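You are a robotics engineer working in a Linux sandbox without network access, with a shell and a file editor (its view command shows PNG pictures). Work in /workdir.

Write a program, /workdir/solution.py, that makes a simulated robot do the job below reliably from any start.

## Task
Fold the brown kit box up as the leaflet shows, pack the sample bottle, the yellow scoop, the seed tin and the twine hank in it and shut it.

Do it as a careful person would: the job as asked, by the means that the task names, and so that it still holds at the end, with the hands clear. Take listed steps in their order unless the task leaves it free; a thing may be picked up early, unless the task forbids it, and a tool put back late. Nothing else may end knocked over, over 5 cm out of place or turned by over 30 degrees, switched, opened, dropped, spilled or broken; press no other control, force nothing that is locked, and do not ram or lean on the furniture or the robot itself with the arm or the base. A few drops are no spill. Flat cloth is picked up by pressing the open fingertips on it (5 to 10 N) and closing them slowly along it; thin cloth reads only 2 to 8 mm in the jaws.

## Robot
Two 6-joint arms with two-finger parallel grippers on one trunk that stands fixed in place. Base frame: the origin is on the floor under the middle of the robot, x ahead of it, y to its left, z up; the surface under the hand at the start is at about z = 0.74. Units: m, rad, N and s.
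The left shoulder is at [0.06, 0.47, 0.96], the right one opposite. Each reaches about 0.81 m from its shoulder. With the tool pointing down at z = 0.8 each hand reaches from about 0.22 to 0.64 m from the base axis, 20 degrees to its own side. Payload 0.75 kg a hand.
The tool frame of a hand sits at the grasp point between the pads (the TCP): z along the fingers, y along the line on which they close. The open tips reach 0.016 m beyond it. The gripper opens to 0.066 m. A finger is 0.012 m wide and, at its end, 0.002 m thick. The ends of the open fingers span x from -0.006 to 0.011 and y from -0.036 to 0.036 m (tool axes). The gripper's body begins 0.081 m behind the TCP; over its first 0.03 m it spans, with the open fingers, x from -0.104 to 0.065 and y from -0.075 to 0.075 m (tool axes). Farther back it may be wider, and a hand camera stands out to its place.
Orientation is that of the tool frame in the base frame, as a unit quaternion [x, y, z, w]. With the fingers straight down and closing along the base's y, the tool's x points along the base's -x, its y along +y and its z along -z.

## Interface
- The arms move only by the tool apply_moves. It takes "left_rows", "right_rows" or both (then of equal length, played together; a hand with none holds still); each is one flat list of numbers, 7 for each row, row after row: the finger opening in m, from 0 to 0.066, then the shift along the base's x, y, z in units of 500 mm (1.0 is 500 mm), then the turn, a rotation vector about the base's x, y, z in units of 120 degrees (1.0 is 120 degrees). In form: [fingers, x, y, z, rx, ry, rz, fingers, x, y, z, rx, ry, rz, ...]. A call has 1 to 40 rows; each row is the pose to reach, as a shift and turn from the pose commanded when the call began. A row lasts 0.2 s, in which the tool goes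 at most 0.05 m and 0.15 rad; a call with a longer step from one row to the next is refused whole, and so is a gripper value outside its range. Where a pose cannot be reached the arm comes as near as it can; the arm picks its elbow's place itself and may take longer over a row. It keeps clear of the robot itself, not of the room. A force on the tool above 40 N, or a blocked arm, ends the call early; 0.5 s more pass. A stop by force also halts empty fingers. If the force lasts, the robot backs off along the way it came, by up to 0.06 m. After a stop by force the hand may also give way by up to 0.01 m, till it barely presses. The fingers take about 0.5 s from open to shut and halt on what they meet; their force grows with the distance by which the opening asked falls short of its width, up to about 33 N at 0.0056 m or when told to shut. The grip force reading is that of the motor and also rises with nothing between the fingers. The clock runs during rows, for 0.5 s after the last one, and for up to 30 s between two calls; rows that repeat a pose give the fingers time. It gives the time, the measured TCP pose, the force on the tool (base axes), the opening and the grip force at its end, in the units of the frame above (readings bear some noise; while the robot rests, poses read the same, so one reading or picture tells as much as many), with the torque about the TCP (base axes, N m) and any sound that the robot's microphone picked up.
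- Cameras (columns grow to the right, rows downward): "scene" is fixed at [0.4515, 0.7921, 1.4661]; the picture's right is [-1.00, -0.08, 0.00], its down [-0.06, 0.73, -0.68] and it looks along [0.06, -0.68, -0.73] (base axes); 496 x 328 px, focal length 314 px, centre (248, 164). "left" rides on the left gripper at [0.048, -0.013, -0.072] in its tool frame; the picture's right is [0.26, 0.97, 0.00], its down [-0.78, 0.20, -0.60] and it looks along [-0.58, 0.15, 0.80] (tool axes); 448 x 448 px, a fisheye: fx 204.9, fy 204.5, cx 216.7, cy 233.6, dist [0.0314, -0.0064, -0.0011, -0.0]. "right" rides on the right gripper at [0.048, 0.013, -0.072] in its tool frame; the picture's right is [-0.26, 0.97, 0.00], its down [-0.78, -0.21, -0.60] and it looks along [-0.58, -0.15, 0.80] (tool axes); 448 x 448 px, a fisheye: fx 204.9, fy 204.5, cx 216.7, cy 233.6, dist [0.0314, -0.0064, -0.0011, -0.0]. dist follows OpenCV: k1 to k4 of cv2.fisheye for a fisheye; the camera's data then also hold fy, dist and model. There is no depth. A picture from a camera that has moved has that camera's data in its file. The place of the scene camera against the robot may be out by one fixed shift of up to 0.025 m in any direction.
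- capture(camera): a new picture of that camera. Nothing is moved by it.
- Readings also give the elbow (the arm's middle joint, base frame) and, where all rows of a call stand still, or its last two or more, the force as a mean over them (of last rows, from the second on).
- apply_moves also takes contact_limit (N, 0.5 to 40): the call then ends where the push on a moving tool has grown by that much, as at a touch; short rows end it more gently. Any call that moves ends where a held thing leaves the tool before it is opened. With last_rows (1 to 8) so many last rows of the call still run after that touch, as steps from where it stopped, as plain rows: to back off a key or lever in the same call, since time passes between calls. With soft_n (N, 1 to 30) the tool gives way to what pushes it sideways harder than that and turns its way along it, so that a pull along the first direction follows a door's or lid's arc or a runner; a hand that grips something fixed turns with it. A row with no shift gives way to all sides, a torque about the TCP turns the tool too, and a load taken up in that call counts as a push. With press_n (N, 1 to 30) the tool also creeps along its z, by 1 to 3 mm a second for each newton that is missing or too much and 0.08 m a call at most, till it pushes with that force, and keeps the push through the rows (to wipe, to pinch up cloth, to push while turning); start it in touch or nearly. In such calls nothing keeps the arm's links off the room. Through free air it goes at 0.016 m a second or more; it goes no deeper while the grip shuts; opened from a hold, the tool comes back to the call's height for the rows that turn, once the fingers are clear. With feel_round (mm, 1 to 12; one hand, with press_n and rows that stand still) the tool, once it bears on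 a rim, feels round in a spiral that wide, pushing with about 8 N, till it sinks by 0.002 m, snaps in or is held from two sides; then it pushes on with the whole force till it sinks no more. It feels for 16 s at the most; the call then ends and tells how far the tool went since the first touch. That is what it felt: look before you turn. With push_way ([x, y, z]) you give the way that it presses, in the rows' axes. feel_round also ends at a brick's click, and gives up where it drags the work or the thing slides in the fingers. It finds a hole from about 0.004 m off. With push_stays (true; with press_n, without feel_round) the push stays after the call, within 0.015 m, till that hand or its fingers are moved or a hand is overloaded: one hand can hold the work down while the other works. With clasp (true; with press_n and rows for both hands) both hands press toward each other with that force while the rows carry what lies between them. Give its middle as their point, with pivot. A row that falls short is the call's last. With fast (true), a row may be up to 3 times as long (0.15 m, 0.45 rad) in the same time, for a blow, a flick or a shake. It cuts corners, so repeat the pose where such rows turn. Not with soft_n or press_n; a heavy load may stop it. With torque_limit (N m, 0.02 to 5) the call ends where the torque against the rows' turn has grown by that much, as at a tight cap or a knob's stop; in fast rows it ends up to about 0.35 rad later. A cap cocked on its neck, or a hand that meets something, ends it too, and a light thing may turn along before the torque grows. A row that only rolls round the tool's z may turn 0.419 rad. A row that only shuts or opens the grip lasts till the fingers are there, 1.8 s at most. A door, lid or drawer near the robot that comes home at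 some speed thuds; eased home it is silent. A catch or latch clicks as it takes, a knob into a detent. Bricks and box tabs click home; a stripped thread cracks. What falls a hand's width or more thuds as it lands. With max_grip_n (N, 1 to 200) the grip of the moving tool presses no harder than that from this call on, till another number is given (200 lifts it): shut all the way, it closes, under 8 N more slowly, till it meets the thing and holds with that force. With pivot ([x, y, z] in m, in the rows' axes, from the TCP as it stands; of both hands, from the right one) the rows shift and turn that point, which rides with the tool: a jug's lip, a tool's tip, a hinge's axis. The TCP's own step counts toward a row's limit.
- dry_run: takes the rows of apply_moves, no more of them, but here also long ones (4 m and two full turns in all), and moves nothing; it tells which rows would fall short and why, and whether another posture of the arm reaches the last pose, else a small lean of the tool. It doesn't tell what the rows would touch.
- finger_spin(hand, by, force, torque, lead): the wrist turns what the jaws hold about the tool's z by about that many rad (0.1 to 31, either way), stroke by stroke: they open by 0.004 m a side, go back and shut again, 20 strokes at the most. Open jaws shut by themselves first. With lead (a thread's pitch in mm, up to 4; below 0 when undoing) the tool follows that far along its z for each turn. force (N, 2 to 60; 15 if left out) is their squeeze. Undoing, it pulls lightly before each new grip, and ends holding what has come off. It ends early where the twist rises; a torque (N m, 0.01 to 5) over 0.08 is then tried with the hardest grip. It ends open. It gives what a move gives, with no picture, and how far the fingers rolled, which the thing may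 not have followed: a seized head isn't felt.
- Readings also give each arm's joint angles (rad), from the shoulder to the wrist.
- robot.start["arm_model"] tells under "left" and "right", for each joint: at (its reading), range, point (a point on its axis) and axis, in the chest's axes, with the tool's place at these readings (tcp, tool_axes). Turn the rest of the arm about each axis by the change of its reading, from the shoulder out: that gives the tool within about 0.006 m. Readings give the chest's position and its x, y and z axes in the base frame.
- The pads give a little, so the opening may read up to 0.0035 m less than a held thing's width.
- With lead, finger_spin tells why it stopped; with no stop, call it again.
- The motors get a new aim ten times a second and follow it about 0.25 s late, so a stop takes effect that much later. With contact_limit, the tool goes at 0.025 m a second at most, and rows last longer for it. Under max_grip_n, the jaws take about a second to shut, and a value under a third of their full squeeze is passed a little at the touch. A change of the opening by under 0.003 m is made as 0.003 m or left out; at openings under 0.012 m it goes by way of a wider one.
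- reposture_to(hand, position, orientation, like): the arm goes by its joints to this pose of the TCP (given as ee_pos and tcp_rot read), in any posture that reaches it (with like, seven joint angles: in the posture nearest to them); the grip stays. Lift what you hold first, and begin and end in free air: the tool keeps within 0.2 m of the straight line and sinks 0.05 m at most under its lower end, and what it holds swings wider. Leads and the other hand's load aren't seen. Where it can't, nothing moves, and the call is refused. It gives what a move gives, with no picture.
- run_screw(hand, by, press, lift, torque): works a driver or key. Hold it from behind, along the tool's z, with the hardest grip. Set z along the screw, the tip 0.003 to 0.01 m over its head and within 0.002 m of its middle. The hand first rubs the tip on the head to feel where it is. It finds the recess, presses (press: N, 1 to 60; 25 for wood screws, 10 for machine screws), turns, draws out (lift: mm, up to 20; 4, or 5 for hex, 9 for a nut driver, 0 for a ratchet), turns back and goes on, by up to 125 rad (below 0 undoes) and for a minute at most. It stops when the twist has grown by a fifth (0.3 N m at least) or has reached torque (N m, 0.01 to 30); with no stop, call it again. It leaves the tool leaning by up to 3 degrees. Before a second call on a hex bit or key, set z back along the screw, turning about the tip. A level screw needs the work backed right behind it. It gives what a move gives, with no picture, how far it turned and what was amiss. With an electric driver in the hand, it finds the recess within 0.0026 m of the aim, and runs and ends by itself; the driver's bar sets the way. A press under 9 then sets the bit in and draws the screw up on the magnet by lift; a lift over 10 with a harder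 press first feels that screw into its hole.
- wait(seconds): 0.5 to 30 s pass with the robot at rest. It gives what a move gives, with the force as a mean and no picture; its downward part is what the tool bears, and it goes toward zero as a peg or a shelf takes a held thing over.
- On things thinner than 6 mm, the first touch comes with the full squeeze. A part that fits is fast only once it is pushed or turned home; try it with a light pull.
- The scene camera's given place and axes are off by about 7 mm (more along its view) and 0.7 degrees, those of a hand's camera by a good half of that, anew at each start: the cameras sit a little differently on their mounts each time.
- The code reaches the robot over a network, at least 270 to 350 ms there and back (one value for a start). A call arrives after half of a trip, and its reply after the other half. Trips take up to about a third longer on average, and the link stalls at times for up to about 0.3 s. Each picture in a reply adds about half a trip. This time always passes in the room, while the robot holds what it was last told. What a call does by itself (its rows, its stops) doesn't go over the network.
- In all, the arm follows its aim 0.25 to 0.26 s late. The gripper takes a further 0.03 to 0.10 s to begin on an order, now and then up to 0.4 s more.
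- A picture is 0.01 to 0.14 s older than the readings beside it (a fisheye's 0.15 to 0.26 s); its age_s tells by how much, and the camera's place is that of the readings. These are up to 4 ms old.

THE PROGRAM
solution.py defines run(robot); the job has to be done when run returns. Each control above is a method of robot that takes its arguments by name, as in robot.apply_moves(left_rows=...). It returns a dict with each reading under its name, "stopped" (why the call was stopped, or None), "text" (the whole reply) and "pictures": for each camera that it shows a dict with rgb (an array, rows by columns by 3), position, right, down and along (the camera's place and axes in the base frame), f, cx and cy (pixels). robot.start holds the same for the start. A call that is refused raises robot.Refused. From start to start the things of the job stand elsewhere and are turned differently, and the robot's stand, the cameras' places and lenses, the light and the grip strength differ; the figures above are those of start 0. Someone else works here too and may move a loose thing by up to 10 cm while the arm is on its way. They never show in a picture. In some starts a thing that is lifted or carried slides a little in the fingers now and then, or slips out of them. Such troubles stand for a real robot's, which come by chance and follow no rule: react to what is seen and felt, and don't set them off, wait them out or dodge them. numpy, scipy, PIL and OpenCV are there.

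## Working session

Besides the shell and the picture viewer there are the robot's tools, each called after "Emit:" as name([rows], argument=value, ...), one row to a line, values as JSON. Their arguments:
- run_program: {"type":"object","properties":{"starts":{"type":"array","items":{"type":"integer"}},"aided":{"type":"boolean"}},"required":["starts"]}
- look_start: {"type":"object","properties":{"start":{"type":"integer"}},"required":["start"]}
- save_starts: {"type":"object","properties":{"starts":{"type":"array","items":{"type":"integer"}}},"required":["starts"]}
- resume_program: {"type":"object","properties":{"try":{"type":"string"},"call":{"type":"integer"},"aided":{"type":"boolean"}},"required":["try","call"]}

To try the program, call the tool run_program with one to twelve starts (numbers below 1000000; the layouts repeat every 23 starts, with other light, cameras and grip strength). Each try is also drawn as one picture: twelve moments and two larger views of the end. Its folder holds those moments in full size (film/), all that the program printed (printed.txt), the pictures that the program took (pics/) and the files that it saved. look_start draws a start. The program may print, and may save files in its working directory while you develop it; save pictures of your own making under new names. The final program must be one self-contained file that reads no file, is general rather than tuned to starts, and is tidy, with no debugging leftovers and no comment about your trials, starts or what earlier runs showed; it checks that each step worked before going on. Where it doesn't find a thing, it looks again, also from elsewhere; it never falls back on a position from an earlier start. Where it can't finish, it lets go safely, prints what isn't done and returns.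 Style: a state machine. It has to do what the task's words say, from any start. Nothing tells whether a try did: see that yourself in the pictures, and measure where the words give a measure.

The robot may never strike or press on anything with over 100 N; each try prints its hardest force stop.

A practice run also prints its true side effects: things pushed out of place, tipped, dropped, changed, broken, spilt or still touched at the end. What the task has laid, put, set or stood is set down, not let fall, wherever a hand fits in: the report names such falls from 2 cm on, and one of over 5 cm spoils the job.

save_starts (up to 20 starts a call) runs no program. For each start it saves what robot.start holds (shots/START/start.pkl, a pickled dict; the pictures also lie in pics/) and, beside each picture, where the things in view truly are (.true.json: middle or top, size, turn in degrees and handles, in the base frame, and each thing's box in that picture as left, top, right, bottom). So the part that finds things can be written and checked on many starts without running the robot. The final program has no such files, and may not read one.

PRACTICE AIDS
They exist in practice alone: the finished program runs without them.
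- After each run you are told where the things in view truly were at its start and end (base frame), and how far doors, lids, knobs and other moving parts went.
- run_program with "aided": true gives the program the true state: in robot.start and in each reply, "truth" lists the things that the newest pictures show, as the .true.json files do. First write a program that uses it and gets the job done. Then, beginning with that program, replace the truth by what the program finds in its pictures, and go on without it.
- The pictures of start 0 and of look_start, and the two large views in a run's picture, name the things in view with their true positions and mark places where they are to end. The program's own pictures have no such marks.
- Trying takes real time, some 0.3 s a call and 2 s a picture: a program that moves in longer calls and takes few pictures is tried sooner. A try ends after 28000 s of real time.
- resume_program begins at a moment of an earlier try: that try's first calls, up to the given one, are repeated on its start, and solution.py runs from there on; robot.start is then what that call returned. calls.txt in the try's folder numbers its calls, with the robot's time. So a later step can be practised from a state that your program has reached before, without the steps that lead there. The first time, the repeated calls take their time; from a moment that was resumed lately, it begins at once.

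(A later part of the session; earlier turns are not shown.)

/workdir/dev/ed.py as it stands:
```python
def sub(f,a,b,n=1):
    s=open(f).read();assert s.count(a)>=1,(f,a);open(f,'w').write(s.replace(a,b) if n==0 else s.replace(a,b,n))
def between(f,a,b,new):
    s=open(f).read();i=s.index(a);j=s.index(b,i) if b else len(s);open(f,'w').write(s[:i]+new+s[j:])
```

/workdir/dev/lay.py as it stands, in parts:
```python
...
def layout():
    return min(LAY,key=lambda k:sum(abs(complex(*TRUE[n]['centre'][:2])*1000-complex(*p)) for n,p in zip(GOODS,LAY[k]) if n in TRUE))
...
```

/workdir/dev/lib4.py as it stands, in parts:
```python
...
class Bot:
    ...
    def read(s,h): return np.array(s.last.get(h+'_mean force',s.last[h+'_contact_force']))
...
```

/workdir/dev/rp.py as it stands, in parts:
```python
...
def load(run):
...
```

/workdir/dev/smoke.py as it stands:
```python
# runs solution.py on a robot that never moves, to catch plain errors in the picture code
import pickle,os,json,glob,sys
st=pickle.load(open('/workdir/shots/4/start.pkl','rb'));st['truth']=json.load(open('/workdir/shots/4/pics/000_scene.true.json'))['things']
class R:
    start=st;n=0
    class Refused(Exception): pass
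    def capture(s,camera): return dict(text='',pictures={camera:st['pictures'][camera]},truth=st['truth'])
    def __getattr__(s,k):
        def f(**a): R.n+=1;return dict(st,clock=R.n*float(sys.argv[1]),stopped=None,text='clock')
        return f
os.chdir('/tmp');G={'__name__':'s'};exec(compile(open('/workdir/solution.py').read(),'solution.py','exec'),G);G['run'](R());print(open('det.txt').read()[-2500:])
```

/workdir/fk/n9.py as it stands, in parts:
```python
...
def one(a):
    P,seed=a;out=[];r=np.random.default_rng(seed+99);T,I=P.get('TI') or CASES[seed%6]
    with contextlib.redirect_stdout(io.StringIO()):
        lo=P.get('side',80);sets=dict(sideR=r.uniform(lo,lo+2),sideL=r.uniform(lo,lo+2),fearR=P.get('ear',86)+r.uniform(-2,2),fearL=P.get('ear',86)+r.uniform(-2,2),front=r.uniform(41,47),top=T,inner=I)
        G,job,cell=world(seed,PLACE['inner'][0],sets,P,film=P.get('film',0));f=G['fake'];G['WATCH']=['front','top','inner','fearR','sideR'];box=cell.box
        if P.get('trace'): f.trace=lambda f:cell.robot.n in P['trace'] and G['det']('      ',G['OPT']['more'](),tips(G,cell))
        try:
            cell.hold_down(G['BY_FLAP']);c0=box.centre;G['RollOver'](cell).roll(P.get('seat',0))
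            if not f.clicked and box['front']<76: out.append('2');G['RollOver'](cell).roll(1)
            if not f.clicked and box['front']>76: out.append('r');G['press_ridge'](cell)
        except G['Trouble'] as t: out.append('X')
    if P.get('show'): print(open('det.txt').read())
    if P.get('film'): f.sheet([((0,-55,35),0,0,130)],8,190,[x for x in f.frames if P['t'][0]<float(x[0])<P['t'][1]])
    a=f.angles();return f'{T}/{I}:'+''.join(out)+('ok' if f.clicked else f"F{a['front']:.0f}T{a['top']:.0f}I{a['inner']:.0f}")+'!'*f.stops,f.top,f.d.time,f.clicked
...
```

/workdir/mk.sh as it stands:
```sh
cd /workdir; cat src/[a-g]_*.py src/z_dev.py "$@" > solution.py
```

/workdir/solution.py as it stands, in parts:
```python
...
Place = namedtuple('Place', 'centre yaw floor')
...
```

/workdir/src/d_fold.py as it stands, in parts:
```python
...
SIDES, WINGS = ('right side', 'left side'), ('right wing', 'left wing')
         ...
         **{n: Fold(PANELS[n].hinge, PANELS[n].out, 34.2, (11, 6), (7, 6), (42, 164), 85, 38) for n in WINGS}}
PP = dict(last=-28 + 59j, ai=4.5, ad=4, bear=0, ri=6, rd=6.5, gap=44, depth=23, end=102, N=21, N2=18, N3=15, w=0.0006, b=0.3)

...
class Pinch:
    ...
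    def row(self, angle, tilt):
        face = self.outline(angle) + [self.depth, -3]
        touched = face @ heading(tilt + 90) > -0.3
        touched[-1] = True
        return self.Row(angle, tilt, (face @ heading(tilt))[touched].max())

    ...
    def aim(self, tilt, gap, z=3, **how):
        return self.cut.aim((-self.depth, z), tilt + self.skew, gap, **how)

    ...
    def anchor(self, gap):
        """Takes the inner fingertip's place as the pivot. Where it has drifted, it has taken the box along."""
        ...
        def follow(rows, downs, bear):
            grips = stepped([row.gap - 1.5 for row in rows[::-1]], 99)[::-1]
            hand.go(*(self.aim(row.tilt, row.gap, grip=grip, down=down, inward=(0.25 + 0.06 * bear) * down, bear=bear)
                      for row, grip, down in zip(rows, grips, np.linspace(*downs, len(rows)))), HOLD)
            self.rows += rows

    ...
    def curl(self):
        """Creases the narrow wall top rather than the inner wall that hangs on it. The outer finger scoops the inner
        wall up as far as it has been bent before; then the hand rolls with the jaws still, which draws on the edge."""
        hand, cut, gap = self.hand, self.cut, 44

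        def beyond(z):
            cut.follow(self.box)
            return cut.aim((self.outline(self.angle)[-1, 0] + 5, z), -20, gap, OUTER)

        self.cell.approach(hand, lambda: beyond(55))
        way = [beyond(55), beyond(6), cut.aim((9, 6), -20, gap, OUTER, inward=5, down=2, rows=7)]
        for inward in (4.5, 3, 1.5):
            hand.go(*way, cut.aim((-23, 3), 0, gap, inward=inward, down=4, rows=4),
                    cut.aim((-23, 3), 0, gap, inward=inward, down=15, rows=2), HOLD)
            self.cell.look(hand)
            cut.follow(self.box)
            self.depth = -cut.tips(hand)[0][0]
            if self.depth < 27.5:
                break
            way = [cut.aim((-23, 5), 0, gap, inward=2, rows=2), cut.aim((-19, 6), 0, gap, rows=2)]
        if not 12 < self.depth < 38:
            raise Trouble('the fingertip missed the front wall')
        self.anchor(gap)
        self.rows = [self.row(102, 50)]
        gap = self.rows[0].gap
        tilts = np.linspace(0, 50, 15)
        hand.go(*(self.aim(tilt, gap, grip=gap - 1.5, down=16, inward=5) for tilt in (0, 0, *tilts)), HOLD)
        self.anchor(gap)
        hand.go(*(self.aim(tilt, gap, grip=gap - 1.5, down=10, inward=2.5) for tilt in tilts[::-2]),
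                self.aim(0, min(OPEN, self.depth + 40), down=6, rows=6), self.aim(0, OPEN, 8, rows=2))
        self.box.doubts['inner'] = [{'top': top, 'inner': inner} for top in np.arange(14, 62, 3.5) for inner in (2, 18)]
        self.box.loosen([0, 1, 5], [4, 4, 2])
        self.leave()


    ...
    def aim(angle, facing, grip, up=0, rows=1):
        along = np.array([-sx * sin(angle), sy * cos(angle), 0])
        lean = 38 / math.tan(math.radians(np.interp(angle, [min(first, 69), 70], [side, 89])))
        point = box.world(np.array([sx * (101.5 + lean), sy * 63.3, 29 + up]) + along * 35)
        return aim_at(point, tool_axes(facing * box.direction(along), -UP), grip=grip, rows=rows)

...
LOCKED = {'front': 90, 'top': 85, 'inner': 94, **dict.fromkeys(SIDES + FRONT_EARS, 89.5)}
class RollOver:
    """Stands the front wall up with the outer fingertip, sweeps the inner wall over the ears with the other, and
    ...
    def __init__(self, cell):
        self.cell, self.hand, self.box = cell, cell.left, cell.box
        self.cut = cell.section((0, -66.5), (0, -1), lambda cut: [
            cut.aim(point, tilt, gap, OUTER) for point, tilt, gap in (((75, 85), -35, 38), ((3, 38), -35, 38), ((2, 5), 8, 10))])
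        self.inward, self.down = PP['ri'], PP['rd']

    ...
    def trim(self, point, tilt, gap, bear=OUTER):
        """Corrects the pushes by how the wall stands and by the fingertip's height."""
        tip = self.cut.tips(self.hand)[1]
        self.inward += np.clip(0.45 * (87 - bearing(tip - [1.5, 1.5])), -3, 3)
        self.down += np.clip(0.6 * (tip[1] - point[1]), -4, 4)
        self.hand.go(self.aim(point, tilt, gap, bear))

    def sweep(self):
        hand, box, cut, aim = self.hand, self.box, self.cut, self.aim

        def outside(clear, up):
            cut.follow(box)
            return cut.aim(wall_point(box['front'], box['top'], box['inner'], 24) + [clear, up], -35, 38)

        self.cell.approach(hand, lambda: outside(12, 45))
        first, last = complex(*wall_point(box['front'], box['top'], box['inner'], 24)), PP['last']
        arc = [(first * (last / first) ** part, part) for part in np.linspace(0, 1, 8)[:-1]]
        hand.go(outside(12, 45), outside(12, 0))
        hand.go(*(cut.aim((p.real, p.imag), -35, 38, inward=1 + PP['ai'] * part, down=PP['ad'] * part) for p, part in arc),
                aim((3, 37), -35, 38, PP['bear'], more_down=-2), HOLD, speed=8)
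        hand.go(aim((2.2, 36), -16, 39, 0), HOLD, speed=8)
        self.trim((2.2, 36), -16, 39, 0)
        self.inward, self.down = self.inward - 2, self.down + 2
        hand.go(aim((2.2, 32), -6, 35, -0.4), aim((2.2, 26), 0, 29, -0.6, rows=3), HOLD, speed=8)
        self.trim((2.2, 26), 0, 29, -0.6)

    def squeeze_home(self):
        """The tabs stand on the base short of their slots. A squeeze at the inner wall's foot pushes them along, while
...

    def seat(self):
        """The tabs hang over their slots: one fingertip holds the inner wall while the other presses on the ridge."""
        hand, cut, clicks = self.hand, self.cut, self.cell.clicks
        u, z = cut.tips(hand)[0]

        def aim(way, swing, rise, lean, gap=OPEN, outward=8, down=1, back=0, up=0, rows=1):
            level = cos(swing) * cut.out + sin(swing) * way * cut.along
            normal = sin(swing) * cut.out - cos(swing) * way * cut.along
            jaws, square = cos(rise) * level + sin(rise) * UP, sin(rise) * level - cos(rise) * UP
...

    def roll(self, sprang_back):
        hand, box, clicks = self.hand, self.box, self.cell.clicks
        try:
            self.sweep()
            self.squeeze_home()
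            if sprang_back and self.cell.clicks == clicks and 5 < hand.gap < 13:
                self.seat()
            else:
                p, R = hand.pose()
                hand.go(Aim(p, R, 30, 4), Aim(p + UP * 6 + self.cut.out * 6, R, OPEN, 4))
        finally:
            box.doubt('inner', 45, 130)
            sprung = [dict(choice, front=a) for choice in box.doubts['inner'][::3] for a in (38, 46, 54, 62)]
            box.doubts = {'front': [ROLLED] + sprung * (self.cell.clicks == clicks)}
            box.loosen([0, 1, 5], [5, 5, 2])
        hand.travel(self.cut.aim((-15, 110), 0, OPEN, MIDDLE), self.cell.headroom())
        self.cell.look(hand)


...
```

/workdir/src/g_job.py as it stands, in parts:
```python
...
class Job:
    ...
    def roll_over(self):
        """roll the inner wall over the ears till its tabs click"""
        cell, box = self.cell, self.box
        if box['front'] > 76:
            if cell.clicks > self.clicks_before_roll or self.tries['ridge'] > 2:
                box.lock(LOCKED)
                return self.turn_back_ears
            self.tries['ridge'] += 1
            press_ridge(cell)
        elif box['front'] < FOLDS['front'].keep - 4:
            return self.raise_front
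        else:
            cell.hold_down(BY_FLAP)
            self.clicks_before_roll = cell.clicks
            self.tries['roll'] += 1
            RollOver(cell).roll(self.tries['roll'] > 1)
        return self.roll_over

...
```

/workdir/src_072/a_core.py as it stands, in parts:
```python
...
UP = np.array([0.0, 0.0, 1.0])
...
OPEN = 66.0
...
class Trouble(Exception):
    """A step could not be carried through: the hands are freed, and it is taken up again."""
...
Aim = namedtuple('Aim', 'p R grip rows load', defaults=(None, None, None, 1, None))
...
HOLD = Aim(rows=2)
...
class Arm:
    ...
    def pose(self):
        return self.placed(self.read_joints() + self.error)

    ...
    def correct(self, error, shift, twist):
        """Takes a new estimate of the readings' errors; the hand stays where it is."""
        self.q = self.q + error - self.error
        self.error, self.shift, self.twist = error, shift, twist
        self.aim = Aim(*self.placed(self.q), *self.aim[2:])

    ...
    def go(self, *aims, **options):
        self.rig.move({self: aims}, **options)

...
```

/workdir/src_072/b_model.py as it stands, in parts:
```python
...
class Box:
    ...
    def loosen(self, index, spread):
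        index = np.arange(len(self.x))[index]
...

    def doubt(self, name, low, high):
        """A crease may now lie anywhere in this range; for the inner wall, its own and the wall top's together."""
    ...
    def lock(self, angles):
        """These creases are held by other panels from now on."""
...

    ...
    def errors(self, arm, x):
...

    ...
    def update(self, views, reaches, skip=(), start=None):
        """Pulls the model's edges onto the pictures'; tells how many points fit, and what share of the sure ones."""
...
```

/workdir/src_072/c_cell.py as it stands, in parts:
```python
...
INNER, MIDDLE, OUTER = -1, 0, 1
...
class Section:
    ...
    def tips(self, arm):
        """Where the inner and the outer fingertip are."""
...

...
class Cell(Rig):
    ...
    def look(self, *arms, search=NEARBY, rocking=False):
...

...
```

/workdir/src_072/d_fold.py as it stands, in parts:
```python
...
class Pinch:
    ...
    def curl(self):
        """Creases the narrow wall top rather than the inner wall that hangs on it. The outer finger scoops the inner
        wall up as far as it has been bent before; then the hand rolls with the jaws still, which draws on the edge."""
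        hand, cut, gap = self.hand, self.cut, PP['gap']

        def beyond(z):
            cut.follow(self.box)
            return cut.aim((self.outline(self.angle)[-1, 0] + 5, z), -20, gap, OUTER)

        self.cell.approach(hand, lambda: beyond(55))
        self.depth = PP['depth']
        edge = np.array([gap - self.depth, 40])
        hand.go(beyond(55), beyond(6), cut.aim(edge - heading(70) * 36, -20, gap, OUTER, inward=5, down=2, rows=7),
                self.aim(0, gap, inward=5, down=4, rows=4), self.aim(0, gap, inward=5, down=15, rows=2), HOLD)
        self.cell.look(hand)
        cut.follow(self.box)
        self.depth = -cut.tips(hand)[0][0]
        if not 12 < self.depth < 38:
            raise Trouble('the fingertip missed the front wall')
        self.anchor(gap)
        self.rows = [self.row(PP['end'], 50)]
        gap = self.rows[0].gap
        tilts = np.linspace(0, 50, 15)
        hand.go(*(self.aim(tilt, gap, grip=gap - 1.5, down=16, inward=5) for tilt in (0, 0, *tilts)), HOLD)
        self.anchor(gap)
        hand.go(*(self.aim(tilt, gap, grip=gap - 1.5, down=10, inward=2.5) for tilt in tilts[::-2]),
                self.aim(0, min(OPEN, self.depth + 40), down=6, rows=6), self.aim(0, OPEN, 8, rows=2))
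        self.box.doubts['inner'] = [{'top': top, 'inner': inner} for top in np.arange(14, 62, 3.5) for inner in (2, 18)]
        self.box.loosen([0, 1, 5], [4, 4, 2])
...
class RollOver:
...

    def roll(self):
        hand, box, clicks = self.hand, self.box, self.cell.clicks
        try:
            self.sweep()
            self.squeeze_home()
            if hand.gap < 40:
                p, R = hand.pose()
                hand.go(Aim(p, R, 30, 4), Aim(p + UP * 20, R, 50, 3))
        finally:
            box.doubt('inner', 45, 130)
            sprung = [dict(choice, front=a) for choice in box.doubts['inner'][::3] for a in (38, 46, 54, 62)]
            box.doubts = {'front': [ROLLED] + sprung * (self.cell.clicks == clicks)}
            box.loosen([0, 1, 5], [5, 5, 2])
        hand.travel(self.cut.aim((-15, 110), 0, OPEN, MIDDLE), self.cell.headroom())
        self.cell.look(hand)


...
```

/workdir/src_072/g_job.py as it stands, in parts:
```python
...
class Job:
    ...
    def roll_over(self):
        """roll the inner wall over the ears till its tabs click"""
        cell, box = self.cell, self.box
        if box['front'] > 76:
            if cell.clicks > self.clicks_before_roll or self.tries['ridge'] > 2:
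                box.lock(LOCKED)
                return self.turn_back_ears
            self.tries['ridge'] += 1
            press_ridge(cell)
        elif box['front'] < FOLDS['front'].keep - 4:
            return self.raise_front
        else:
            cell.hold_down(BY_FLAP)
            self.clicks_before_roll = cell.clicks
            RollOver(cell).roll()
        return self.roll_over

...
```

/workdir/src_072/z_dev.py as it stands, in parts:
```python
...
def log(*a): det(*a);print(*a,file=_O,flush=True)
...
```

```bash
cd /workdir && rm -rf fk/wp* && cat > dev/mkres.py <<'E'
# mkres.py run call state [python] -> dev/s_res.py : restores the tracker as it was at that call and starts at a state
import sys,pickle,numpy as np
run,call,state=sys.argv[1],int(sys.argv[2]),sys.argv[3];more=sys.argv[4] if len(sys.argv)>4 else 'pass'
L=[r for r in pickle.load(open(f'/workdir/runs/{run}/log.pkl','rb')) if r['n']<=call];r=[r for r in L if 'x' in r][-1]
board=[f[6] for q in L for f in q.get('finds',[]) if f[0]=='goods board'][-1];mounts={q['cam']:q['mount'].round(2).tolist() for q in L}
open('/workdir/dev/s_res.py','w').write(f'''
_setup=setup
def setup(job):
    _setup(job);c=job.cell;b=c.box;b.x=np.array({r['x'].round(2).tolist()});b.P=np.diag(np.minimum({np.diag(r['P0']).round(4).tolist()},0.3));b.loosen([0,1,5],[2,2,1])
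    c.board=Place({complex(board[0])},{float(board[1])},750)
    for h,m in {mounts}.items(): c.mounts[getattr(c,h)]=np.array(m)
    for a in (c.left,c.right): a.correct(*b.errors(a,b.x))
    if b['front']>80 and '{state}'!='roll_over': b.lock(LOCKED)
    job.tries.update(SIDES*4);{more}
    def find_things():
        """x"""
        return job.{state}
    job.find_things=find_things
''')
E
cat > dev/s_lim.py <<'E'
def limit(owner,name,most):
    f=getattr(owner,name);n=[0]
    def _w(*a,**k):
        n[0]+=1
        if n[0]>most: raise SystemError('too many '+name)
        return f(*a,**k)
    setattr(owner,name,_w)
def setup(job):
    OPT['cap']=1500
    try: log('layout',layout())
    except Exception: pass
    limit(Job,'recover',7);limit(RollOver,'roll',3);limit(Shutting,'shut',3);limit(Pinch,'press_flat',8);limit(Pinch,'fold_up',16)
E
python dev/mkres.py 072_start27 191 roll_over "job.turn_back_ears=None" && bash mk.sh dev/lay.py dev/s_lim.py dev/s_res.py && python dev/smoke.py 16 | tail -5 | cut -c1-150; cd fk;  python n9.py "study([dict(side=86,TI=(46,3)),dict(side=86,TI=(31,26))],range(10))"
```

```text
   c135 overlook l -23,159,290 14,105,287 e146 F1/0 g66.0/66/0 
survey  c134 t1488+16 
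ABORT time cap
end t1504 ttle:147,-307,19,46 coop:221,-230,19,46  tin:202,-372,19,46 hank:278,-293,19,46

10 [1]46/3:rok [3]46/3:rok [8]46/3:rok F31 t39 {'side': 86, 'TI': (46, 3)}
9 [0]31/26:XF74T64I52!! [1]31/26:rok [3]31/26:rok [4]31/26:rok [5]31/26:rok [6]31/26:rok [7]31/26:rok [8]31/26:rok [9]31/26:rok F32 t42 {'side': 86, 'TI': (31, 26)}
```

Emit:
resume_program(try="072_start27", call=191, aided=true)

```text
start 27: the program ran to its end; ended at 545 s after 54 calls; force stops 1, the hardest at 47 N; side effects: kit flap is still touched; picture: runs/073_start27/film.png
truly, at the start (base frame, m): brown kit box middle [0.412, 0.322, 0.741], turned -33.0 degrees; sample bottle middle [0.368, -0.015, 0.759], turned 13.0 degrees; brown kit box inside top [0.412, 0.323, 0.743], turned -33.0 degrees; yellow scoop middle [0.472, 0.009, 0.759], turned 13.0 degrees; seed tin middle [0.379, -0.1, 0.759], turned 13.0 degrees; twine hank middle [0.486, -0.075, 0.759], turned 13.0 degrees; goods board middle [0.424, -0.048, 0.748], turned 13.0 degrees; brown kit box front wall middle [0.364, 0.248, 0.741], turned to -0.0 degrees (shut 90.0, open 0.0); brown kit box wall top middle [0.35, 0.227, 0.741], turned to -0.0 degrees (shut 90.0, open 0.0); brown kit box inner wall middle [0.337, 0.206, 0.741], turned to -0.0 degrees (shut 90.0, open 0.0); brown kit box right front ear middle [0.466, 0.18, 0.741], turned to -0.0 degrees (shut 90.0, open 0.0); brown kit box left front ear middle [0.259, 0.312, 0.741], turned to -0.0 degrees (shut 90.0, open 0.0); brown kit box right side middle [0.515, 0.255, 0.741], turned to 0.0 degrees (shut 90.0, open 0.0); brown kit box left side middle [0.308, 0.389, 0.741], turned to 0.0 degrees (shut 90.0, open 0.0);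 brown kit box back wall middle [0.459, 0.396, 0.741], turned to -0.0 degrees (shut 90.0, open 0.0); brown kit box right back ear middle [0.562, 0.329, 0.741], turned to 0.0 degrees (shut 90.0, open 0.0)
truly, at the end (base frame, m): brown kit box middle [0.443, 0.347, 0.742], turned 155.0 degrees; sample bottle middle [0.368, -0.015, 0.759], turned 13.0 degrees; brown kit box inside top [0.443, 0.345, 0.743], turned 155.0 degrees; yellow scoop middle [0.472, 0.009, 0.759], turned 13.0 degrees; twine hank middle [0.486, -0.075, 0.759], turned 13.0 degrees; brown kit box lid flap middle [0.337, 0.121, 0.741], turned to 0.0 degrees (shut 90.0, open 0.0); brown kit box inner wall middle [0.478, 0.419, 0.795], turned to 79.3 degrees (shut 90.0, open 0.0); brown kit box lid middle [0.37, 0.192, 0.742], turned to -0.2 degrees (shut 90.0, open 0.0); brown kit box wall top middle [0.484, 0.432, 0.779], turned to 7.6 degrees (shut 90.0, open 0.0); brown kit box front wall middle [0.477, 0.419, 0.759], turned to 52.2 degrees (shut 90.0, open 0.0); brown kit box left front ear middle [0.538, 0.373, 0.763], turned to 87.0 degrees (shut 90.0, open 0.0); brown kit box right front ear middle [0.404, 0.437, 0.763], turned to 86.9 degrees (shut 90.0, open 0.0); brown kit box right lid wing middle [0.267, 0.238, 0.742], turned to 0.2 degrees (shut 90.0, open 0.0); brown kit box left lid wing middle [0.471, 0.141, 0.742], turned to 0.0 degrees (shut 90.0, open 0.0); brown kit box left side middle [0.535, 0.303, 0.763], turned to 89.7 degrees (shut 90.0, open 0.0); brown kit box right side middle [0.351, 0.39, 0.763], turned to 89.6 degrees (shut 90.0, open 0.0)
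truly, parts that move: brown kit box front wall turns from 90 (shut) to 0 (open) degrees: -0 at the start, -0 to 90.7 on the way, 52.2 at the end; brown kit box wall top turns from 90 (shut) to 0 (open) degrees: -0 at the start, -0 to 21.8 on the way, 7.6 at the end; brown kit box inner wall turns from 90 (shut) to 0 (open) degrees: -0 at the start, -0.2 to 133.4 on the way, 79.3 at the end; brown kit box right front ear turns from 90 (shut) to 0 (open) degrees: -0 at the start, -55.1 to 159 on the way, 86.9 at the end; brown kit box left front ear turns from 90 (shut) to 0 (open) degrees: -0 at the start, -78.9 to 156.9 on the way, 87 at the end; brown kit box right side turns from 90 (shut) to 0 (open) degrees: 0 at the start, 0 to 157.2 on the way, 89.6 at the end; brown kit box left side turns from 90 (shut) to 0 (open) degrees: 0 at the start, 0 to 161.5 on the way, 89.7 at the end; brown kit box back wall turns from 90 (shut) to 0 (open) degrees: -0 at the start, -0.2 to 0.2 on the way, 0.2 at the end
```

```bash
cd /workdir/fk && python n9.py "print(one((dict(side=86,TI=(31,26),show=1),0)))" | cut -c1-220 | sed -n 9,24p; cd ..; d=$(ls -d runs/073*); cat $d/out.txt; cut -c1-120 $d/det.txt | head -70
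```

```text
 # sweep 442,343,155 t0 flap-Rf1:10 flap-Rf-1:11
   c11 sweep l -0,-108,62 -0,-140,41 e1 F7/4 g38.0/38/0 f44 t31 i26 s87 f86 
   c12 sweep l -0,-42,63 -0,-73,41 e6 F21/4 g38.1/38/0 f81 t39 i32 s87 f89 front-Lf1:11 inner-Lf-1:2 
   c13 sweep l -2,-33,53 -2,-69,43 e7 F21/15 g37.8/39/0 f87 t47 i38 s87 f89 front-Lf1:17 inner-Lf-1:4 
   c14 trim l -2,-33,53 -2,-70,43 e7 F22/17 g37.8/39/0 f86 t48 i38 s87 f89 front-Lf1:19 inner-Lf-1:4 
  ! stopped in row 4: the force on the tool passed its limit
  ! stopped in row 1: the force on the tool passed its limit
   c16 press_again r -16,247,6 14,246,6 e0 F8/-6 g30.0/30/0 f74 t64 i52 s88 f88 top-Lf1:6 inner-Lf-1:9
   c16 sweep l -3,-44,43 -3,-78,42 e0 F11/-3 g33.8/34/6 f74 t64 i52 s88 f88 top-Lf1:6 inner-Lf-1:9
roll  c8 t12+13 TROUBLE in row 1: the force on the tool passed its limit

('31/26:XF74T64I52!!', np.float64(42.500215283610125), 25.199999999996912, False)
layout 4
roll  c4 t432+39 F=51(-6) I=78(-35) rfe=87 rs=89 ls=90 
roll  c22 t471+37 
roll  c38 t507+37 
ABORT too many roll
end t544 F=52 T=8 I=79 lfe=87 rfe=87 rs=90 ls=90 ttle:-85,360,19,38 coop:-169,294,19,38  tin:-131,432,19,38 hank:-217,364,19,38
layout 4
   c2 hold_down r -16,248,48 15,248,48 e3 F5/5 g30.5/30/0 F45 T9 I46 lfe86
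 #0 hold_down  440,334,155 d5,-8,-1 t0 F=45 T=9(+9) I=46(-8) lfe=86 0.1s
   c4 hold_down r -14,248,5 17,248,5 e2 F22/20 g30.5/30/0 
hold_down  c0 t425+7 F=45 T=9(+9) I=46(-8) lfe=86 
   c5 sweep l 2,21,182 2,-45,182 e1 F6/-6 g65.9/66/0 
   c7 sweep l -0,-109,107 -0,-141,85 e1 F5/4 g38.1/38/0 rfe86
 #1 sweep  438,335,155 d3,-7,-1 t0 T=9(+11) rfe=86(+6) 0.1s
   c9 sweep l -1,-111,63 -1,-143,41 e4 F5/4 g38.1/38/0 
   c10 sweep l 1,-36,58 1,-67,36 e3 F9/1 g38.1/38/0 F91 T15 I65 rs88 rfe90 ls88 lfe90
   c11 sweep l 1,-30,44 1,-66,33 e3 F13/3 g38.3/39/2 T19 I86
   c12 trim l 1,-30,44 1,-67,33 e4 F4/1 g38.6/39/2 
   c13 sweep l 2,-39,23 2,-67,23 e3 F4/3 g27.8/29/1 T21 I121
   c14 trim l 2,-40,23 2,-68,23 e3 F9/2 g27.8/29/1 F88
   c15 squeeze_home l 4,-40,4.5 4,-71,9 e4 F5/-1 g31.1/30/6 F85 T15
   c16 squeeze_home l 1,-40,8 0,-68,7 e9 F19/-4 g28.1/0/28 T7 I128 L-2 flap6
   c17 squeeze_home l 1,-41,8 0,-69,7 e8 F16/-1 g27.5/0/28 T5 I130
   c18 squeeze_home l 1,-42,9 0,-69,8 e8 F19/-4 g27.5/0/28 
   c19 squeeze_home l 0,-43,8 0,-70,7 e7 F16/-5 g27.3/0/28 
   c20 roll l -1,-30,14 -2,-96,12 e2 F8/-8 g65.9/66/0 F52 T8 I78 L-0 flap-0 rfe87 lfe87
   c21 roll l 1,-18,110 1,-84,110 e2 F15/-5 g65.9/66/0 
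 #2 roll  442,336,154 d3,-8,-1 t0 F=51(-6) T=8(+40) I=78(-35) rs=89 ls=90 0.7s
roll  c4 t432+39 F=51(-6) I=78(-35) rfe=87 rs=89 ls=90 
   c23 sweep l -0,-93,101 -0,-124,79 e1 F15/2 g37.8/38/0 
 #3 sweep  442,336,154 d3,-8,-1 t0 T=8(+36) I=78(-32) 0.1s
   c25 sweep l 2,-91,59 2,-122,38 e3 F4/4 g37.8/38/0 
   c26 sweep l 1,-36,56 1,-67,34 e4 F9/-0 g38.1/38/1 F91 T9 rfe90 lfe90
   c27 sweep l 2,-30,42 2,-67,31 e6 F13/0 g38.3/39/2 T11 I95
   c28 trim l 2,-30,42 2,-67,31 e6 F5/-3 g38.3/39/2 
   c29 sweep l 2,-40,23 2,-68,23 e3 F8/1 g28.1/29/2 F89 T15 I125
   c30 trim l 2,-40,23 2,-68,23 e3 F5/-3 g28.1/29/2 
   c31 squeeze_home l 2,-42,4.7 2,-73,9 e2 F3/3 g31.6/30/8 F84 T13 I121
   c32 squeeze_home l -0,-40,10 -1,-68,8 e8 F14/-3 g28.1/0/28 T6 I128 L-2 flap6
   c33 squeeze_home l -1,-41,10 -1,-68,9 e9 F16/-4 g27.3/0/25 F86 I131
   c34 squeeze_home l -0,-41,10 -0,-68,9 e8 F15/-3 g27.0/0/28 
   c35 squeeze_home l -0,-42,10 -1,-69,9 e8 F17/-4 g27.0/0/28 ls90
   c36 roll l 1,-29,17 0,-95,15 e1 F8/-8 g65.9/66/0 F54 I79 L-0 flap-0 rfe87 lfe87
   c37 roll l 2,-20,112 2,-86,112 e3 F13/-4 g65.9/66/0 F52
 #4 roll  445,337,154 d4,-8,-1 t0 F=52(-6) T=7(+45) I=78(-38) 0.7s
roll  c22 t471+37 
   c39 sweep l -1,-91,100 -1,-122,78 e2 F15/1 g38.1/38/0 
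 #5 sweep  444,337,154 d3,-8,-1 t0 T=7(+37) I=78(-34) 0.1s
   c41 sweep l -0,-90,60 0,-121,38 e2 F4/4 g38.1/38/0 
   c42 sweep l 2,-36,57 2,-67,35 e4 F8/0 g38.3/38/1 F91 T9 rfe90 lfe90
   c43 sweep l 2,-30,41 2,-67,30 e6 F6/-1 g38.6/39/2 T11 I96
   c44 trim l 2,-30,41 2,-67,30 e6 F5/-3 g38.9/39/2 
   c45 sweep l 1,-39,24 1,-67,24 e2 F3/2 g28.1/29/3 T14 I124
   c46 trim l 1,-40,24 1,-68,24 e2 F7/2 g27.8/29/2 F89
   c47 squeeze_home l 2,-42,4.7 2,-72,9 e2 F6/1 g31.1/30/6 F85 T12
   c48 squeeze_home l -0,-41,9 -0,-68,8 e8 F15/-4 g26.7/0/27 F87 T6 I132 L-3 flap6
   c49 squeeze_home l -0,-41,9 -1,-68,8 e8 F16/-4 g26.7/0/28 
   c50 squeeze_home l -0,-42,9 -0,-68,8 e8 F19/-4 g26.5/0/27 
   c51 squeeze_home l 0,-43,9 -0,-69,8 e7 F18/-3 g26.5/0/28 T8
   c52 roll l -0,-28,15 -1,-94,12 e2 F8/-8 g65.9/66/0 F54 I79 L-0 flap-0 rfe87 lfe87
   c53 roll l 1,-17,110 1,-83,109 e1 F11/-6 g65.9/66/0 F52
 #6 roll  447,338,154 d4,-9,-1 t0 F=52(-8) T=8(+47) I=79(-41) 0.7s
roll  c38 t507+37 
ABORT too many roll
end t544 F=52 T=8 I=79 lfe=87 rfe=87 rs=90 ls=90 ttle:-85,360,19,38 coop:-169,294,19,38  tin:-131,432,19,38 hank:-217,36
```

```bash
cd /workdir && python - <<'E'
import sys;sys.path.insert(0,'dev')
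from ed import *
f='src/d_fold.py'
s=open(f).read();open('dev/seat.txt','w').write(s[s.index("    def seat(self):"):s.index("    def roll(self, sprang_back)")])
between(f,"    def seat(self):","        finally:\n            box.doubt('inner', 45",'''    def roll(self):
        hand, box, clicks = self.hand, self.box, self.cell.clicks
        try:
            self.sweep()
            self.squeeze_home()
            p, R = hand.pose()
            hand.go(Aim(p, R, 30, 4), Aim(p + UP * 6 + self.cut.out * 6, R, OPEN, 3))
''')
sub(f,"+ [clear, up], -35, 38)","+ [clear, up], -42, 40)")
sub(f,"cut.aim((p.real, p.imag), -35, 38,","cut.aim((p.real, p.imag), -42, 40,")
sub(f,"aim((3, 37), -35, 38, PP['bear'], more_down=-2), HOLD, speed=8)\n        hand.go(aim((2.2, 36), -16, 39, 0), HOLD, speed=8)\n        self.trim((2.2, 36), -16, 39, 0)",
 "aim((3, 33), -42, 40, 0, more_down=-2), aim((2.2, 34), -18, 38, 0), HOLD, speed=8)\n        self.trim((2.2, 34), -18, 38, 0)")
sub(f,"aim((2.2, 32), -6, 35, -0.4)","aim((2.2, 31), -7, 34.5, -0.4)")
sub(f,"(((75, 85), -35, 38), ((3, 38), -35, 38), ((2, 5), 8, 10))","(((75, 85), -42, 40), ((3, 33), -42, 40), ((2, 5), 8, 10))")
sub(f,"last=-28 + 59j","last=-26 + 60j")
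sub(f,"self.row(102, 50)","self.row(PP['end'], 50)")
f='src/g_job.py'
sub(f,"            self.tries['roll'] += 1\n            RollOver(cell).roll(self.tries['roll'] > 1)\n","            RollOver(cell).roll()\n")
f='fk/n9.py'
sub(f,".roll(P.get('seat',0))",".roll()");sub(f,".roll(1)",".roll()")
E
cd fk; python n9.py "study([dict(side=86,TI=(46,3)),dict(side=86,TI=(31,26)),dict(side=83,TI=(31,26)),dict(side=86,TI=(22,36))],range(10))"; cat m1.py
```

```text
10 [1]46/3:rok [3]46/3:rok [7]46/3:rok [8]46/3:rok F31 t39 {'side': 86, 'TI': (46, 3)}
10 [1]31/26:rok [3]31/26:rok [5]31/26:rok [6]31/26:rok [7]31/26:rok [8]31/26:rok [9]31/26:rok F31 t41 {'side': 86, 'TI': (31, 26)}
3 [1]31/26:rF47T39I59 [2]31/26:2F47T32I65 [3]31/26:2F48T31I68 [4]31/26:2F48T31I65 [5]31/26:rok [6]31/26:rok [7]31/26:rF89T74I104 [8]31/26:2F48T34I65 [9]31/26:2F47T31I66 F31 t49 {'side': 83, 'TI': (31, 26)}
1 [0]22/36:rF89T80I98 [1]22/36:2F48T34I64 [2]22/36:rF89T79I99 [3]22/36:2F47T34I63 [4]22/36:rF89T75I104 [5]22/36:rok [6]22/36:rF89T74I105 [7]22/36:rF89T71I107 [8]22/36:2F48T33I66 [9]22/36:2F47T31I66 F32 t50 {'side': 86, 'TI': (22, 36)}
# press_flat / curl under random conditions
from n6 import *
def one(a):
    P,name,seed=a;out=[];r=np.random.default_rng(seed+5)
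    with contextlib.redirect_stdout(io.StringIO()):
        if name=='inner': A=r.uniform(16,28);s=[0,1,.5][seed%3];sets=dict(side=89,fear=86,top=A*s,inner=A*(1-s))
        else: sets=dict(sideR=r.uniform(*P.get('start',(62,74))))
        G,job,cell=world(seed,PLACE[name][seed%len(PLACE[name])],sets,P,film=P.get('film',0));f=G['fake']
        G['WATCH']=['sideR','fearR','bearR'] if name!='inner' else ['front','top','inner']
        if P.get('trace'): f.trace=lambda f:cell.robot.n in P['trace'] and G['det']('      ',G['OPT']['more'](),tips(G,cell))
        try:
            if name=='inner': cell.hold_down(G['BY_FLAP']);G['Pinch'](cell,name).curl()
            else: G['Pinch'](cell,name).press_flat(P.get('peak',160),P.get('hard',30))
        except G['Trouble'] as t: out.append('X'+str(t))
    if P.get('show'): print(open('det.txt').read())
    if P.get('film'): f.sheet(P['views'],8,190,[x for x in f.frames if P['t'][0]<float(x[0])<P['t'][1]])
    a=f.angles();pk=dict(zip(a,f.peak))
    return ''.join(out)+'/'.join(f'{a[k]:.0f}'+(f'^{pk[k]:.0f}' if 'ear' not in k else '') for k in G['WATCH'])+'!'*f.stops,f.top,f.d.time
def study(sets,name,seeds=range(8)):
    with Pool(2) as pool:
        for P in sets:
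            r=pool.map(one,[(P,name,s) for s in seeds],1)
            print(name,' '.join(x[0] for x in r),f'F{np.mean([x[1] for x in r]):.0f} t{np.mean([x[2] for x in r]):.0f}',P,flush=True)
if __name__=='__main__': exec(sys.argv[1])
```

```bash
cd /workdir/fk; python m1.py "study([dict(end=102),dict(end=110),dict(end=118)],'inner',range(12))"; python n9.py "study([dict(side=83,TI=(46,3)),dict(side=83,TI=(38,26)),dict(side=83,TI=(56,3)),dict(side=86,TI=(40,26))],range(10))"
```

```text
inner -0^7/25^53/27^53 -0^6/48^91/0^11 -0^7/39^76/12^30 -0^7/28^58/23^49 -0^6/50^93/0^10 -0^4/37^73/14^33 -0^7/30^61/19^43 -0^7/48^90/0^10 -0^5/38^75/14^34 -0^7/24^51/28^57 -0^6/48^92/0^10 -0^8/42^80/12^30 F31 t31 {'end': 102}
inner -0^7/27^56/27^54 -0^6/50^95/0^11 -0^7/42^80/12^32 -0^7/30^61/25^53 -0^6/52^98/0^10 -0^4/40^78/14^34 -0^7/30^61/24^51 -0^7/50^95/0^11 -0^5/38^74/18^42 -0^7/24^51/31^63 -0^6/52^97/0^10 -0^8/44^83/12^31 F31 t31 {'end': 110}
inner -0^7/28^59/29^59 -0^6/53^100/1^12 -0^7/46^87/13^32 -0^7/31^63/29^60 -0^6/56^105/0^10 -0^4/43^83/14^35 -0^7/31^64/28^57 -0^7/55^103/0^11 -0^5/38^75/23^49 -0^7/25^52/35^69 -0^6/55^103/0^10 -0^8/47^90/12^31 F31 t31 {'end': 118}
9 [1]46/3:rok [2]46/3:rok [3]46/3:rok [4]46/3:rF88T69I103 [8]46/3:rok F32 t40 {'side': 83, 'TI': (46, 3)}
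8 [1]38/26:rok [2]38/26:rok [3]38/26:rok [4]38/26:rF89T77I101 [5]38/26:rok [6]38/26:rok [7]38/26:rok [8]38/26:rok [9]38/26:rF89T80I98 F32 t42 {'side': 83, 'TI': (38, 26)}
8 [4]56/3:rF88T76I92 [5]56/3:rF89T68I109!! F33 t37 {'side': 83, 'TI': (56, 3)}
10 [1]40/26:rok [3]40/26:rok [5]40/26:rok [6]40/26:rok [7]40/26:rok [8]40/26:rok [9]40/26:rok F31 t40 {'side': 86, 'TI': (40, 26)}
```

```bash
cd /workdir && python - <<'E'
import sys;sys.path.insert(0,'dev')
from ed import *
f='src/d_fold.py'
sub(f,"hand, cut, gap = self.hand, self.cut, 44","hand, cut, gap = self.hand, self.cut, PP['gap']")
sub(f,"cut.aim((9, 6), -20, gap, OUTER, inward=5","cut.aim((gap - 35, 6), -20, gap, OUTER, inward=5")
between(f,"        self.anchor(gap)\n        self.rows = [self.row(PP['end'], 50)]","        self.box.doubts['inner'] =",'''        self.rows, tilts = [self.row(angle, 50) for angle in PP['ends']], np.linspace(0, 50, 13)
        self.anchor(gap)
        for _, _, gap in self.rows:
            hand.go(*(self.aim(tilt, gap, grip=gap - 1.5, down=16, inward=5) for tilt in (0, 0, *tilts)), HOLD)
            self.anchor(gap)
            hand.go(*(self.aim(tilt, gap, grip=gap - 1.5, down=10, inward=2.5) for tilt in tilts[::-2]))
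        hand.go(self.aim(0, min(OPEN, self.depth + 40), down=6, rows=6), self.aim(0, OPEN, 8, rows=2))
''')
E
cd fk; python m1.py "study([dict(gap=52,ends=(84,104)),dict(gap=52,ends=(84,95,106)),dict(gap=48,ends=(92,108)),dict(gap=44,ends=(100,114))],'inner',[0,3,6,9,12,15,1,2])"
```

```text
inner -0^4/12^33/20^53 -0^4/28^57/21^45 -0^3/26^55/18^40 0^10/12^30/22^58 1^11/13^33/27^54 -0^4/28^57/20^42 -0^9/40^78/0^11 3^16/28^59/12^29 F32 t38 {'gap': 52, 'ends': (84, 104)}
inner -0^4/12^33/19^53 -0^4/26^55/21^45 -0^3/22^50/18^40 -0^8/11^30/28^58 0^8/13^33/27^54 -0^4/25^54/20^42 -0^4/39^78/-0^11 1^9/27^59/12^29 F32 t45 {'gap': 52, 'ends': (84, 95, 106)}
inner 2^13/18^41/26^52 -0^5/31^62/21^45 -0^5/30^62/18^41 -0^6/18^41/34^68 4^16/17^40/26^55 -0^5/31^63/20^42 -0^5/47^89/0^11 0^8/32^66/12^30 F32 t38 {'gap': 48, 'ends': (92, 108)}
inner -0^7/32^65/27^52 -0^7/33^67/23^49 -0^7/34^68/19^42 -0^7/31^62/27^56 -0^5/29^59/27^56 -0^6/35^70/20^45 -0^6/52^97/0^11 -0^7/46^87/12^29 F31 t38 {'gap': 44, 'ends': (100, 114)}
```

```bash
cd /workdir/fk; python m1.py "print(one((dict(gap=44,ends=(100,114),show=1,trace=range(11,20)),'inner',9)))" | awk 'NR>7{print $1,$2,$3,$(NF-3),$(NF-2),$(NF-1)}' | paste - - | column -t | cut -c1-170 | head -48
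```

```text
bash: column: command not found
awk: cmd. line:1: (FILENAME=- FNR=114) fatal: attempt to access field -3
```

```bash
cd /workdir/fk; python m1.py "print(one((dict(gap=44,ends=(100,114),show=1,trace=range(11,20)),'inner',9)))" | awk 'NR>20 && NF>5 && NR%2==0' | cut -c8-130 | head -42
```

```text
f6 t7 i46 inner-Lf1:7  0.2,-82.4,11.1 1.0,-126.5,1.3 F-1,-8,2 R-15,-16,-5
f7 t9 i48 front-Lf-1:17 inner-Lf1:6  0.3,-85.9,5.1 1.1,-131.0,3.0 F6,-4,13 R-9,-11,4
f4 t10 i52 front-Lf-1:24 inner-Lf1:6  0.3,-86.1,4.0 0.9,-131.5,3.5 F6,-3,19 R-8,-10,13
f3 t10 i52 front-Lf-1:24 inner-Lf1:7  0.2,-86.2,3.9 0.9,-131.5,3.4 F5,-4,19 R-6,-9,16
 442,343,155 t0 F=3 T=11 I=52 front-Lf-1:24 inner-Lf1:7 flap-Rf1:11 flap-Rf-1:11
f3 t11 i53 front-Lf-1:21 inner-Lf1:7  0.2,-86.2,3.8 0.9,-131.5,3.2 F0,-6,18 R-4,-8,20
f3 t11 i54 front-Lf-1:21 inner-Lf1:7  0.1,-86.2,3.9 1.1,-131.4,5.3 F1,-5,17 R-16,-13,12
f5 t18 i55 front-Lf-1:22 inner-Lf1:7  0.1,-86.0,4.8 1.1,-130.3,12.7 F2,-5,18 R-12,-9,11
f4 t26 i55 front-Lf-1:21 inner-Lf1:7  0.1,-86.1,4.7 1.1,-128.4,18.9 F2,-4,19 R-6,-7,14
f3 t34 i55 front-Lf-1:21 inner-Lf1:7  0.0,-86.0,4.8 1.1,-125.5,25.1 F2,-3,19 R-0,-4,23
f2 t40 i55 front-Lf-1:19 inner-Lf1:7  0.0,-85.9,4.7 1.0,-121.8,30.4 F2,-2,19 R-1,-4,22
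f1 t45 i55 front-Lf-1:17 inner-Lf1:7  -0.0,-85.8,4.6 0.9,-117.4,35.2 F2,-2,18 R14,-3,24
f1 t48 i55 front-Lf-1:12 inner-Lf1:6  -0.0,-85.7,4.7 1.0,-114.1,38.3 F0,-3,14 R12,-4,19
curl l -1,-84,8 -2,-113,41 e3 F24/21 g44.1/43/0 f1 t48 i55 front-Lf-1:12 inner-Lf1:7 
f0 t47 i55 front-Lf-1:6 inner-Lf1:8  -0.1,-85.9,4.5 1.1,-115.7,37.8 F0,-3,11 R-10,-1,2
f-0 t37 i49 inner-Lf1:13  -0.1,-90.5,6.4 1.1,-125.7,36.1 F1,-7,13 R-13,-6,4
f-0 t32 i44 inner-Lf1:15  -0.2,-93.3,8.5 1.0,-132.5,33.0 F1,-9,14 R3,-7,7
f-0 t26 i37 inner-Lf1:16  -0.2,-96.2,9.8 1.0,-138.7,28.6 F1,-11,15 R2,-10,8
f-0 t29 i38 inner-Lf1:10  0.3,-93.4,8.1 1.3,-137.3,19.9 F-1,-9,9 R12,-5,15
f-0 t31 i38 front-Lf-1:6 inner-Lf1:4  2.0,-89.8,3.2 3.1,-133.7,7.9 F1,-7,9 R14,-2,12
curl l 1,-91,6 1,-135,7 e7 F19/12 g43.9/43/0 f-0 t28 i34 front-Lf-1:7 inner-Lf1:3 
f-0 t35 i42 front-Lf-1:15 inner-Lf1:5  1.3,-90.6,2.9 2.0,-124.1,2.8 F2,-9,17 R-12,-15,10
f0 t37 i42 front-Lf-1:16 inner-Lf1:4  1.2,-90.5,3.0 2.2,-123.6,4.2 F0,-10,13 R-15,-17,10
f0 t41 i46 front-Lf-1:17 inner-Lf1:5  1.2,-90.4,3.3 2.3,-123.0,9.4 F0,-10,14 R-14,-14,7
f1 t45 i50 front-Lf-1:17 inner-Lf1:6  1.2,-90.3,4.0 2.2,-121.6,14.8 F1,-9,14 R-5,-12,13
f1 t48 i54 front-Lf-1:16 inner-Lf1:7  1.2,-90.2,4.2 2.1,-119.6,19.6 F1,-9,15 R-1,-10,19
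f1 t54 i54 front-Lf-1:16 inner-Lf1:7  1.1,-90.0,4.6 2.0,-116.8,24.0 F2,-8,16 R-1,-9,20
f1 t59 i54 front-Lf-1:14 inner-Lf1:7  1.1,-89.8,4.7 1.9,-113.4,27.7 F0,-9,15 R12,-9,21
f1 t62 i54 front-Lf-1:9 inner-Lf1:7  1.1,-89.7,4.9 1.9,-110.9,30.3 F-1,-9,11 R10,-10,17
curl l -0,-88,8 -1,-109,33 e4 F24/19 g33.1/33/0 f1 t62 i54 front-Lf-1:10 inner-Lf1:7 
f0 t60 i54 front-Lf-1:2 inner-Lf1:9  1.1,-89.8,4.5 1.8,-112.7,30.1 F-0,-3,10 R-13,-0,1
f-0 t53 i51 inner-Lf1:10  0.9,-91.7,6.1 1.6,-118.5,28.5 F0,-4,11 R-13,-3,3
f-0 t52 i49 front-Lf-1:1 inner-Lf1:8  1.5,-91.3,4.0 2.2,-120.8,22.0 F-1,-4,9 R1,-3,2
f-0 t49 i46 front-Lf-1:3 inner-Lf1:6  1.5,-91.4,3.8 2.3,-122.9,17.1 F-1,-5,9 R0,-4,1
f0 t46 i42 front-Lf-1:3 inner-Lf1:5  1.7,-91.3,3.5 2.5,-124.1,12.0 F-2,-5,7 R4,-3,6
f0 t43 i38 front-Lf-1:6 inner-Lf1:3  1.6,-91.3,3.2 2.6,-124.7,6.7 F-0,-5,8 R13,-1,12
curl l 1,-92,6 1,-126,7 e4 F17/11 g33.4/33/0 f0 t40 i35 front-Lf-1:7 inner-Lf1:3 
f-0 t34 i30 front-Lf-1:8  1.5,-89.4,3.0 2.8,-132.0,2.7 F1,-3,7 R14,2,10
f-0 t32 i28 front-Lf-1:6  1.3,-87.6,3.0 2.8,-140.0,2.6 F1,-1,6 R14,5,10
f-0 t31 i28 front-Lf-1:5  1.1,-86.1,3.0 2.8,-148.3,2.5 F1,1,5 R14,6,8
f-0 t31 i27  0.3,-86.9,7.1 2.2,-152.0,6.6 F0,0,0 R2,2,-8
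f-0 t31 i27  -0.4,-87.5,25.7 1.5,-152.7,25.1 F0,0,0 R2,1,-10
```

```bash
cd /workdir && python - <<'E'
import sys;sys.path.insert(0,'dev')
from ed import *
f='src/d_fold.py'
between(f,"        way = [beyond(55), beyond(6)","        self.box.doubts['inner'] =",'''        D, FF = PP['depth'], PP['ff']
        way = [beyond(55), beyond(6), cut.aim((gap - D - 12, PP['z']), PP['st'], gap, OUTER, inward=FF, down=2, rows=7)]
        for inward in (FF, FF - 1.5, FF - 3):
            hand.go(*way, cut.aim((-D, 3), 0, gap, inward=inward, down=4, rows=4),
                    cut.aim((-D, 3), 0, gap, inward=inward, down=15, rows=2), HOLD)
            self.cell.look(hand)
            cut.follow(self.box)
            self.depth = -cut.tips(hand)[0][0]
            if self.depth < D + 5:
                break
            way = [cut.aim((-D, 5), 0, gap, inward=2, rows=2), cut.aim((4 - D, 6), 0, gap, rows=2)]
        if not 7 < self.depth < 38:
            raise Trouble('the fingertip missed the front wall')
        self.rows, tilts = [self.row(angle, 50) for angle in PP['ends']], np.linspace(0, 50, 13)
        self.anchor(gap)
        for _, _, gap in self.rows:
            hand.go(*(self.aim(tilt, gap, grip=gap - 1.5, down=16, inward=5) for tilt in (0, 0, *tilts)), HOLD)
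            self.anchor(gap)
            hand.go(*(self.aim(tilt, gap + 8 - tilt / 10, down=10, inward=2) for tilt in tilts[::-2]))
        hand.go(self.aim(0, min(OPEN, self.depth + 40), down=6, rows=3), self.aim(0, OPEN, 8, rows=2))
''')
sub(f,"+ 5, z), -20, gap, OUTER)","+ 5, z), PP['st'], gap, OUTER)")
sub(f,"PP = dict(","PP = dict(ff=3.5, z=6, st=-20, ends=(100, 114), ")
sub('fk/m1.py',"G['Pinch'](cell,name).curl()","p=G['Pinch'](cell,name);p.curl();out.append(f'd{p.depth:.0f}:')")
sub('fk/m1.py',"f'{a[k]:.0f}'+(f'^{pk[k]:.0f}' if 'ear' not in k else '')","f'{abs(a[k]):.0f}'+(f'^{pk[k]:.0f}' if 'side' in k else '')")
E
cd fk; python m1.py "study([dict(gap=44,depth=23),dict(gap=44,depth=17,ends=(94,112)),dict(gap=44,depth=17,ends=(94,112),st=-30),dict(gap=44,depth=17,ends=(94,108,120),st=-30),dict(gap=40,depth=17,ends=(102,118),st=-30)],'inner',[0,3,6,9,12,15,1,2])"
```

```text
inner d20:0/32/27 d18:0/34/22 d15:0/33/19 d20:0/31/27 d20:0/29/27 d14:0/35/20 d18:0/51/0 d20:0/44/12 F31 t37 {'gap': 44, 'depth': 23}
inner d15:0/31/27 d13:0/31/22 d8:0/33/18 d15:0/29/27 d15:0/28/27 d8:0/33/20 d13:0/50/0 d15:0/43/12 F31 t37 {'gap': 44, 'depth': 17, 'ends': (94, 112)}
inner d22:0/31/27 d19:0/33/21 d19:0/34/18 d10:0/27/27 d17:0/28/27 d17:0/36/20 d17:0/50/0 d21:0/43/12 F31 t38 {'gap': 44, 'depth': 17, 'ends': (94, 112), 'st': -30}
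inner d22:0/36/27 d19:0/36/21 d19:0/36/18 d10:0/32/27 d17:0/31/27 d17:0/39/20 d17:0/53/0 d21:0/46/12 F31 t45 {'gap': 44, 'depth': 17, 'ends': (94, 108, 120), 'st': -30}
inner d11:0/33/27 d20:0/37/21 d20:0/39/18 d9:0/32/27 d18:0/32/27 d19:0/39/20 d18:0/54/0 d12:0/46/12 F31 t39 {'gap': 40, 'depth': 17, 'ends': (102, 118), 'st': -30}
```

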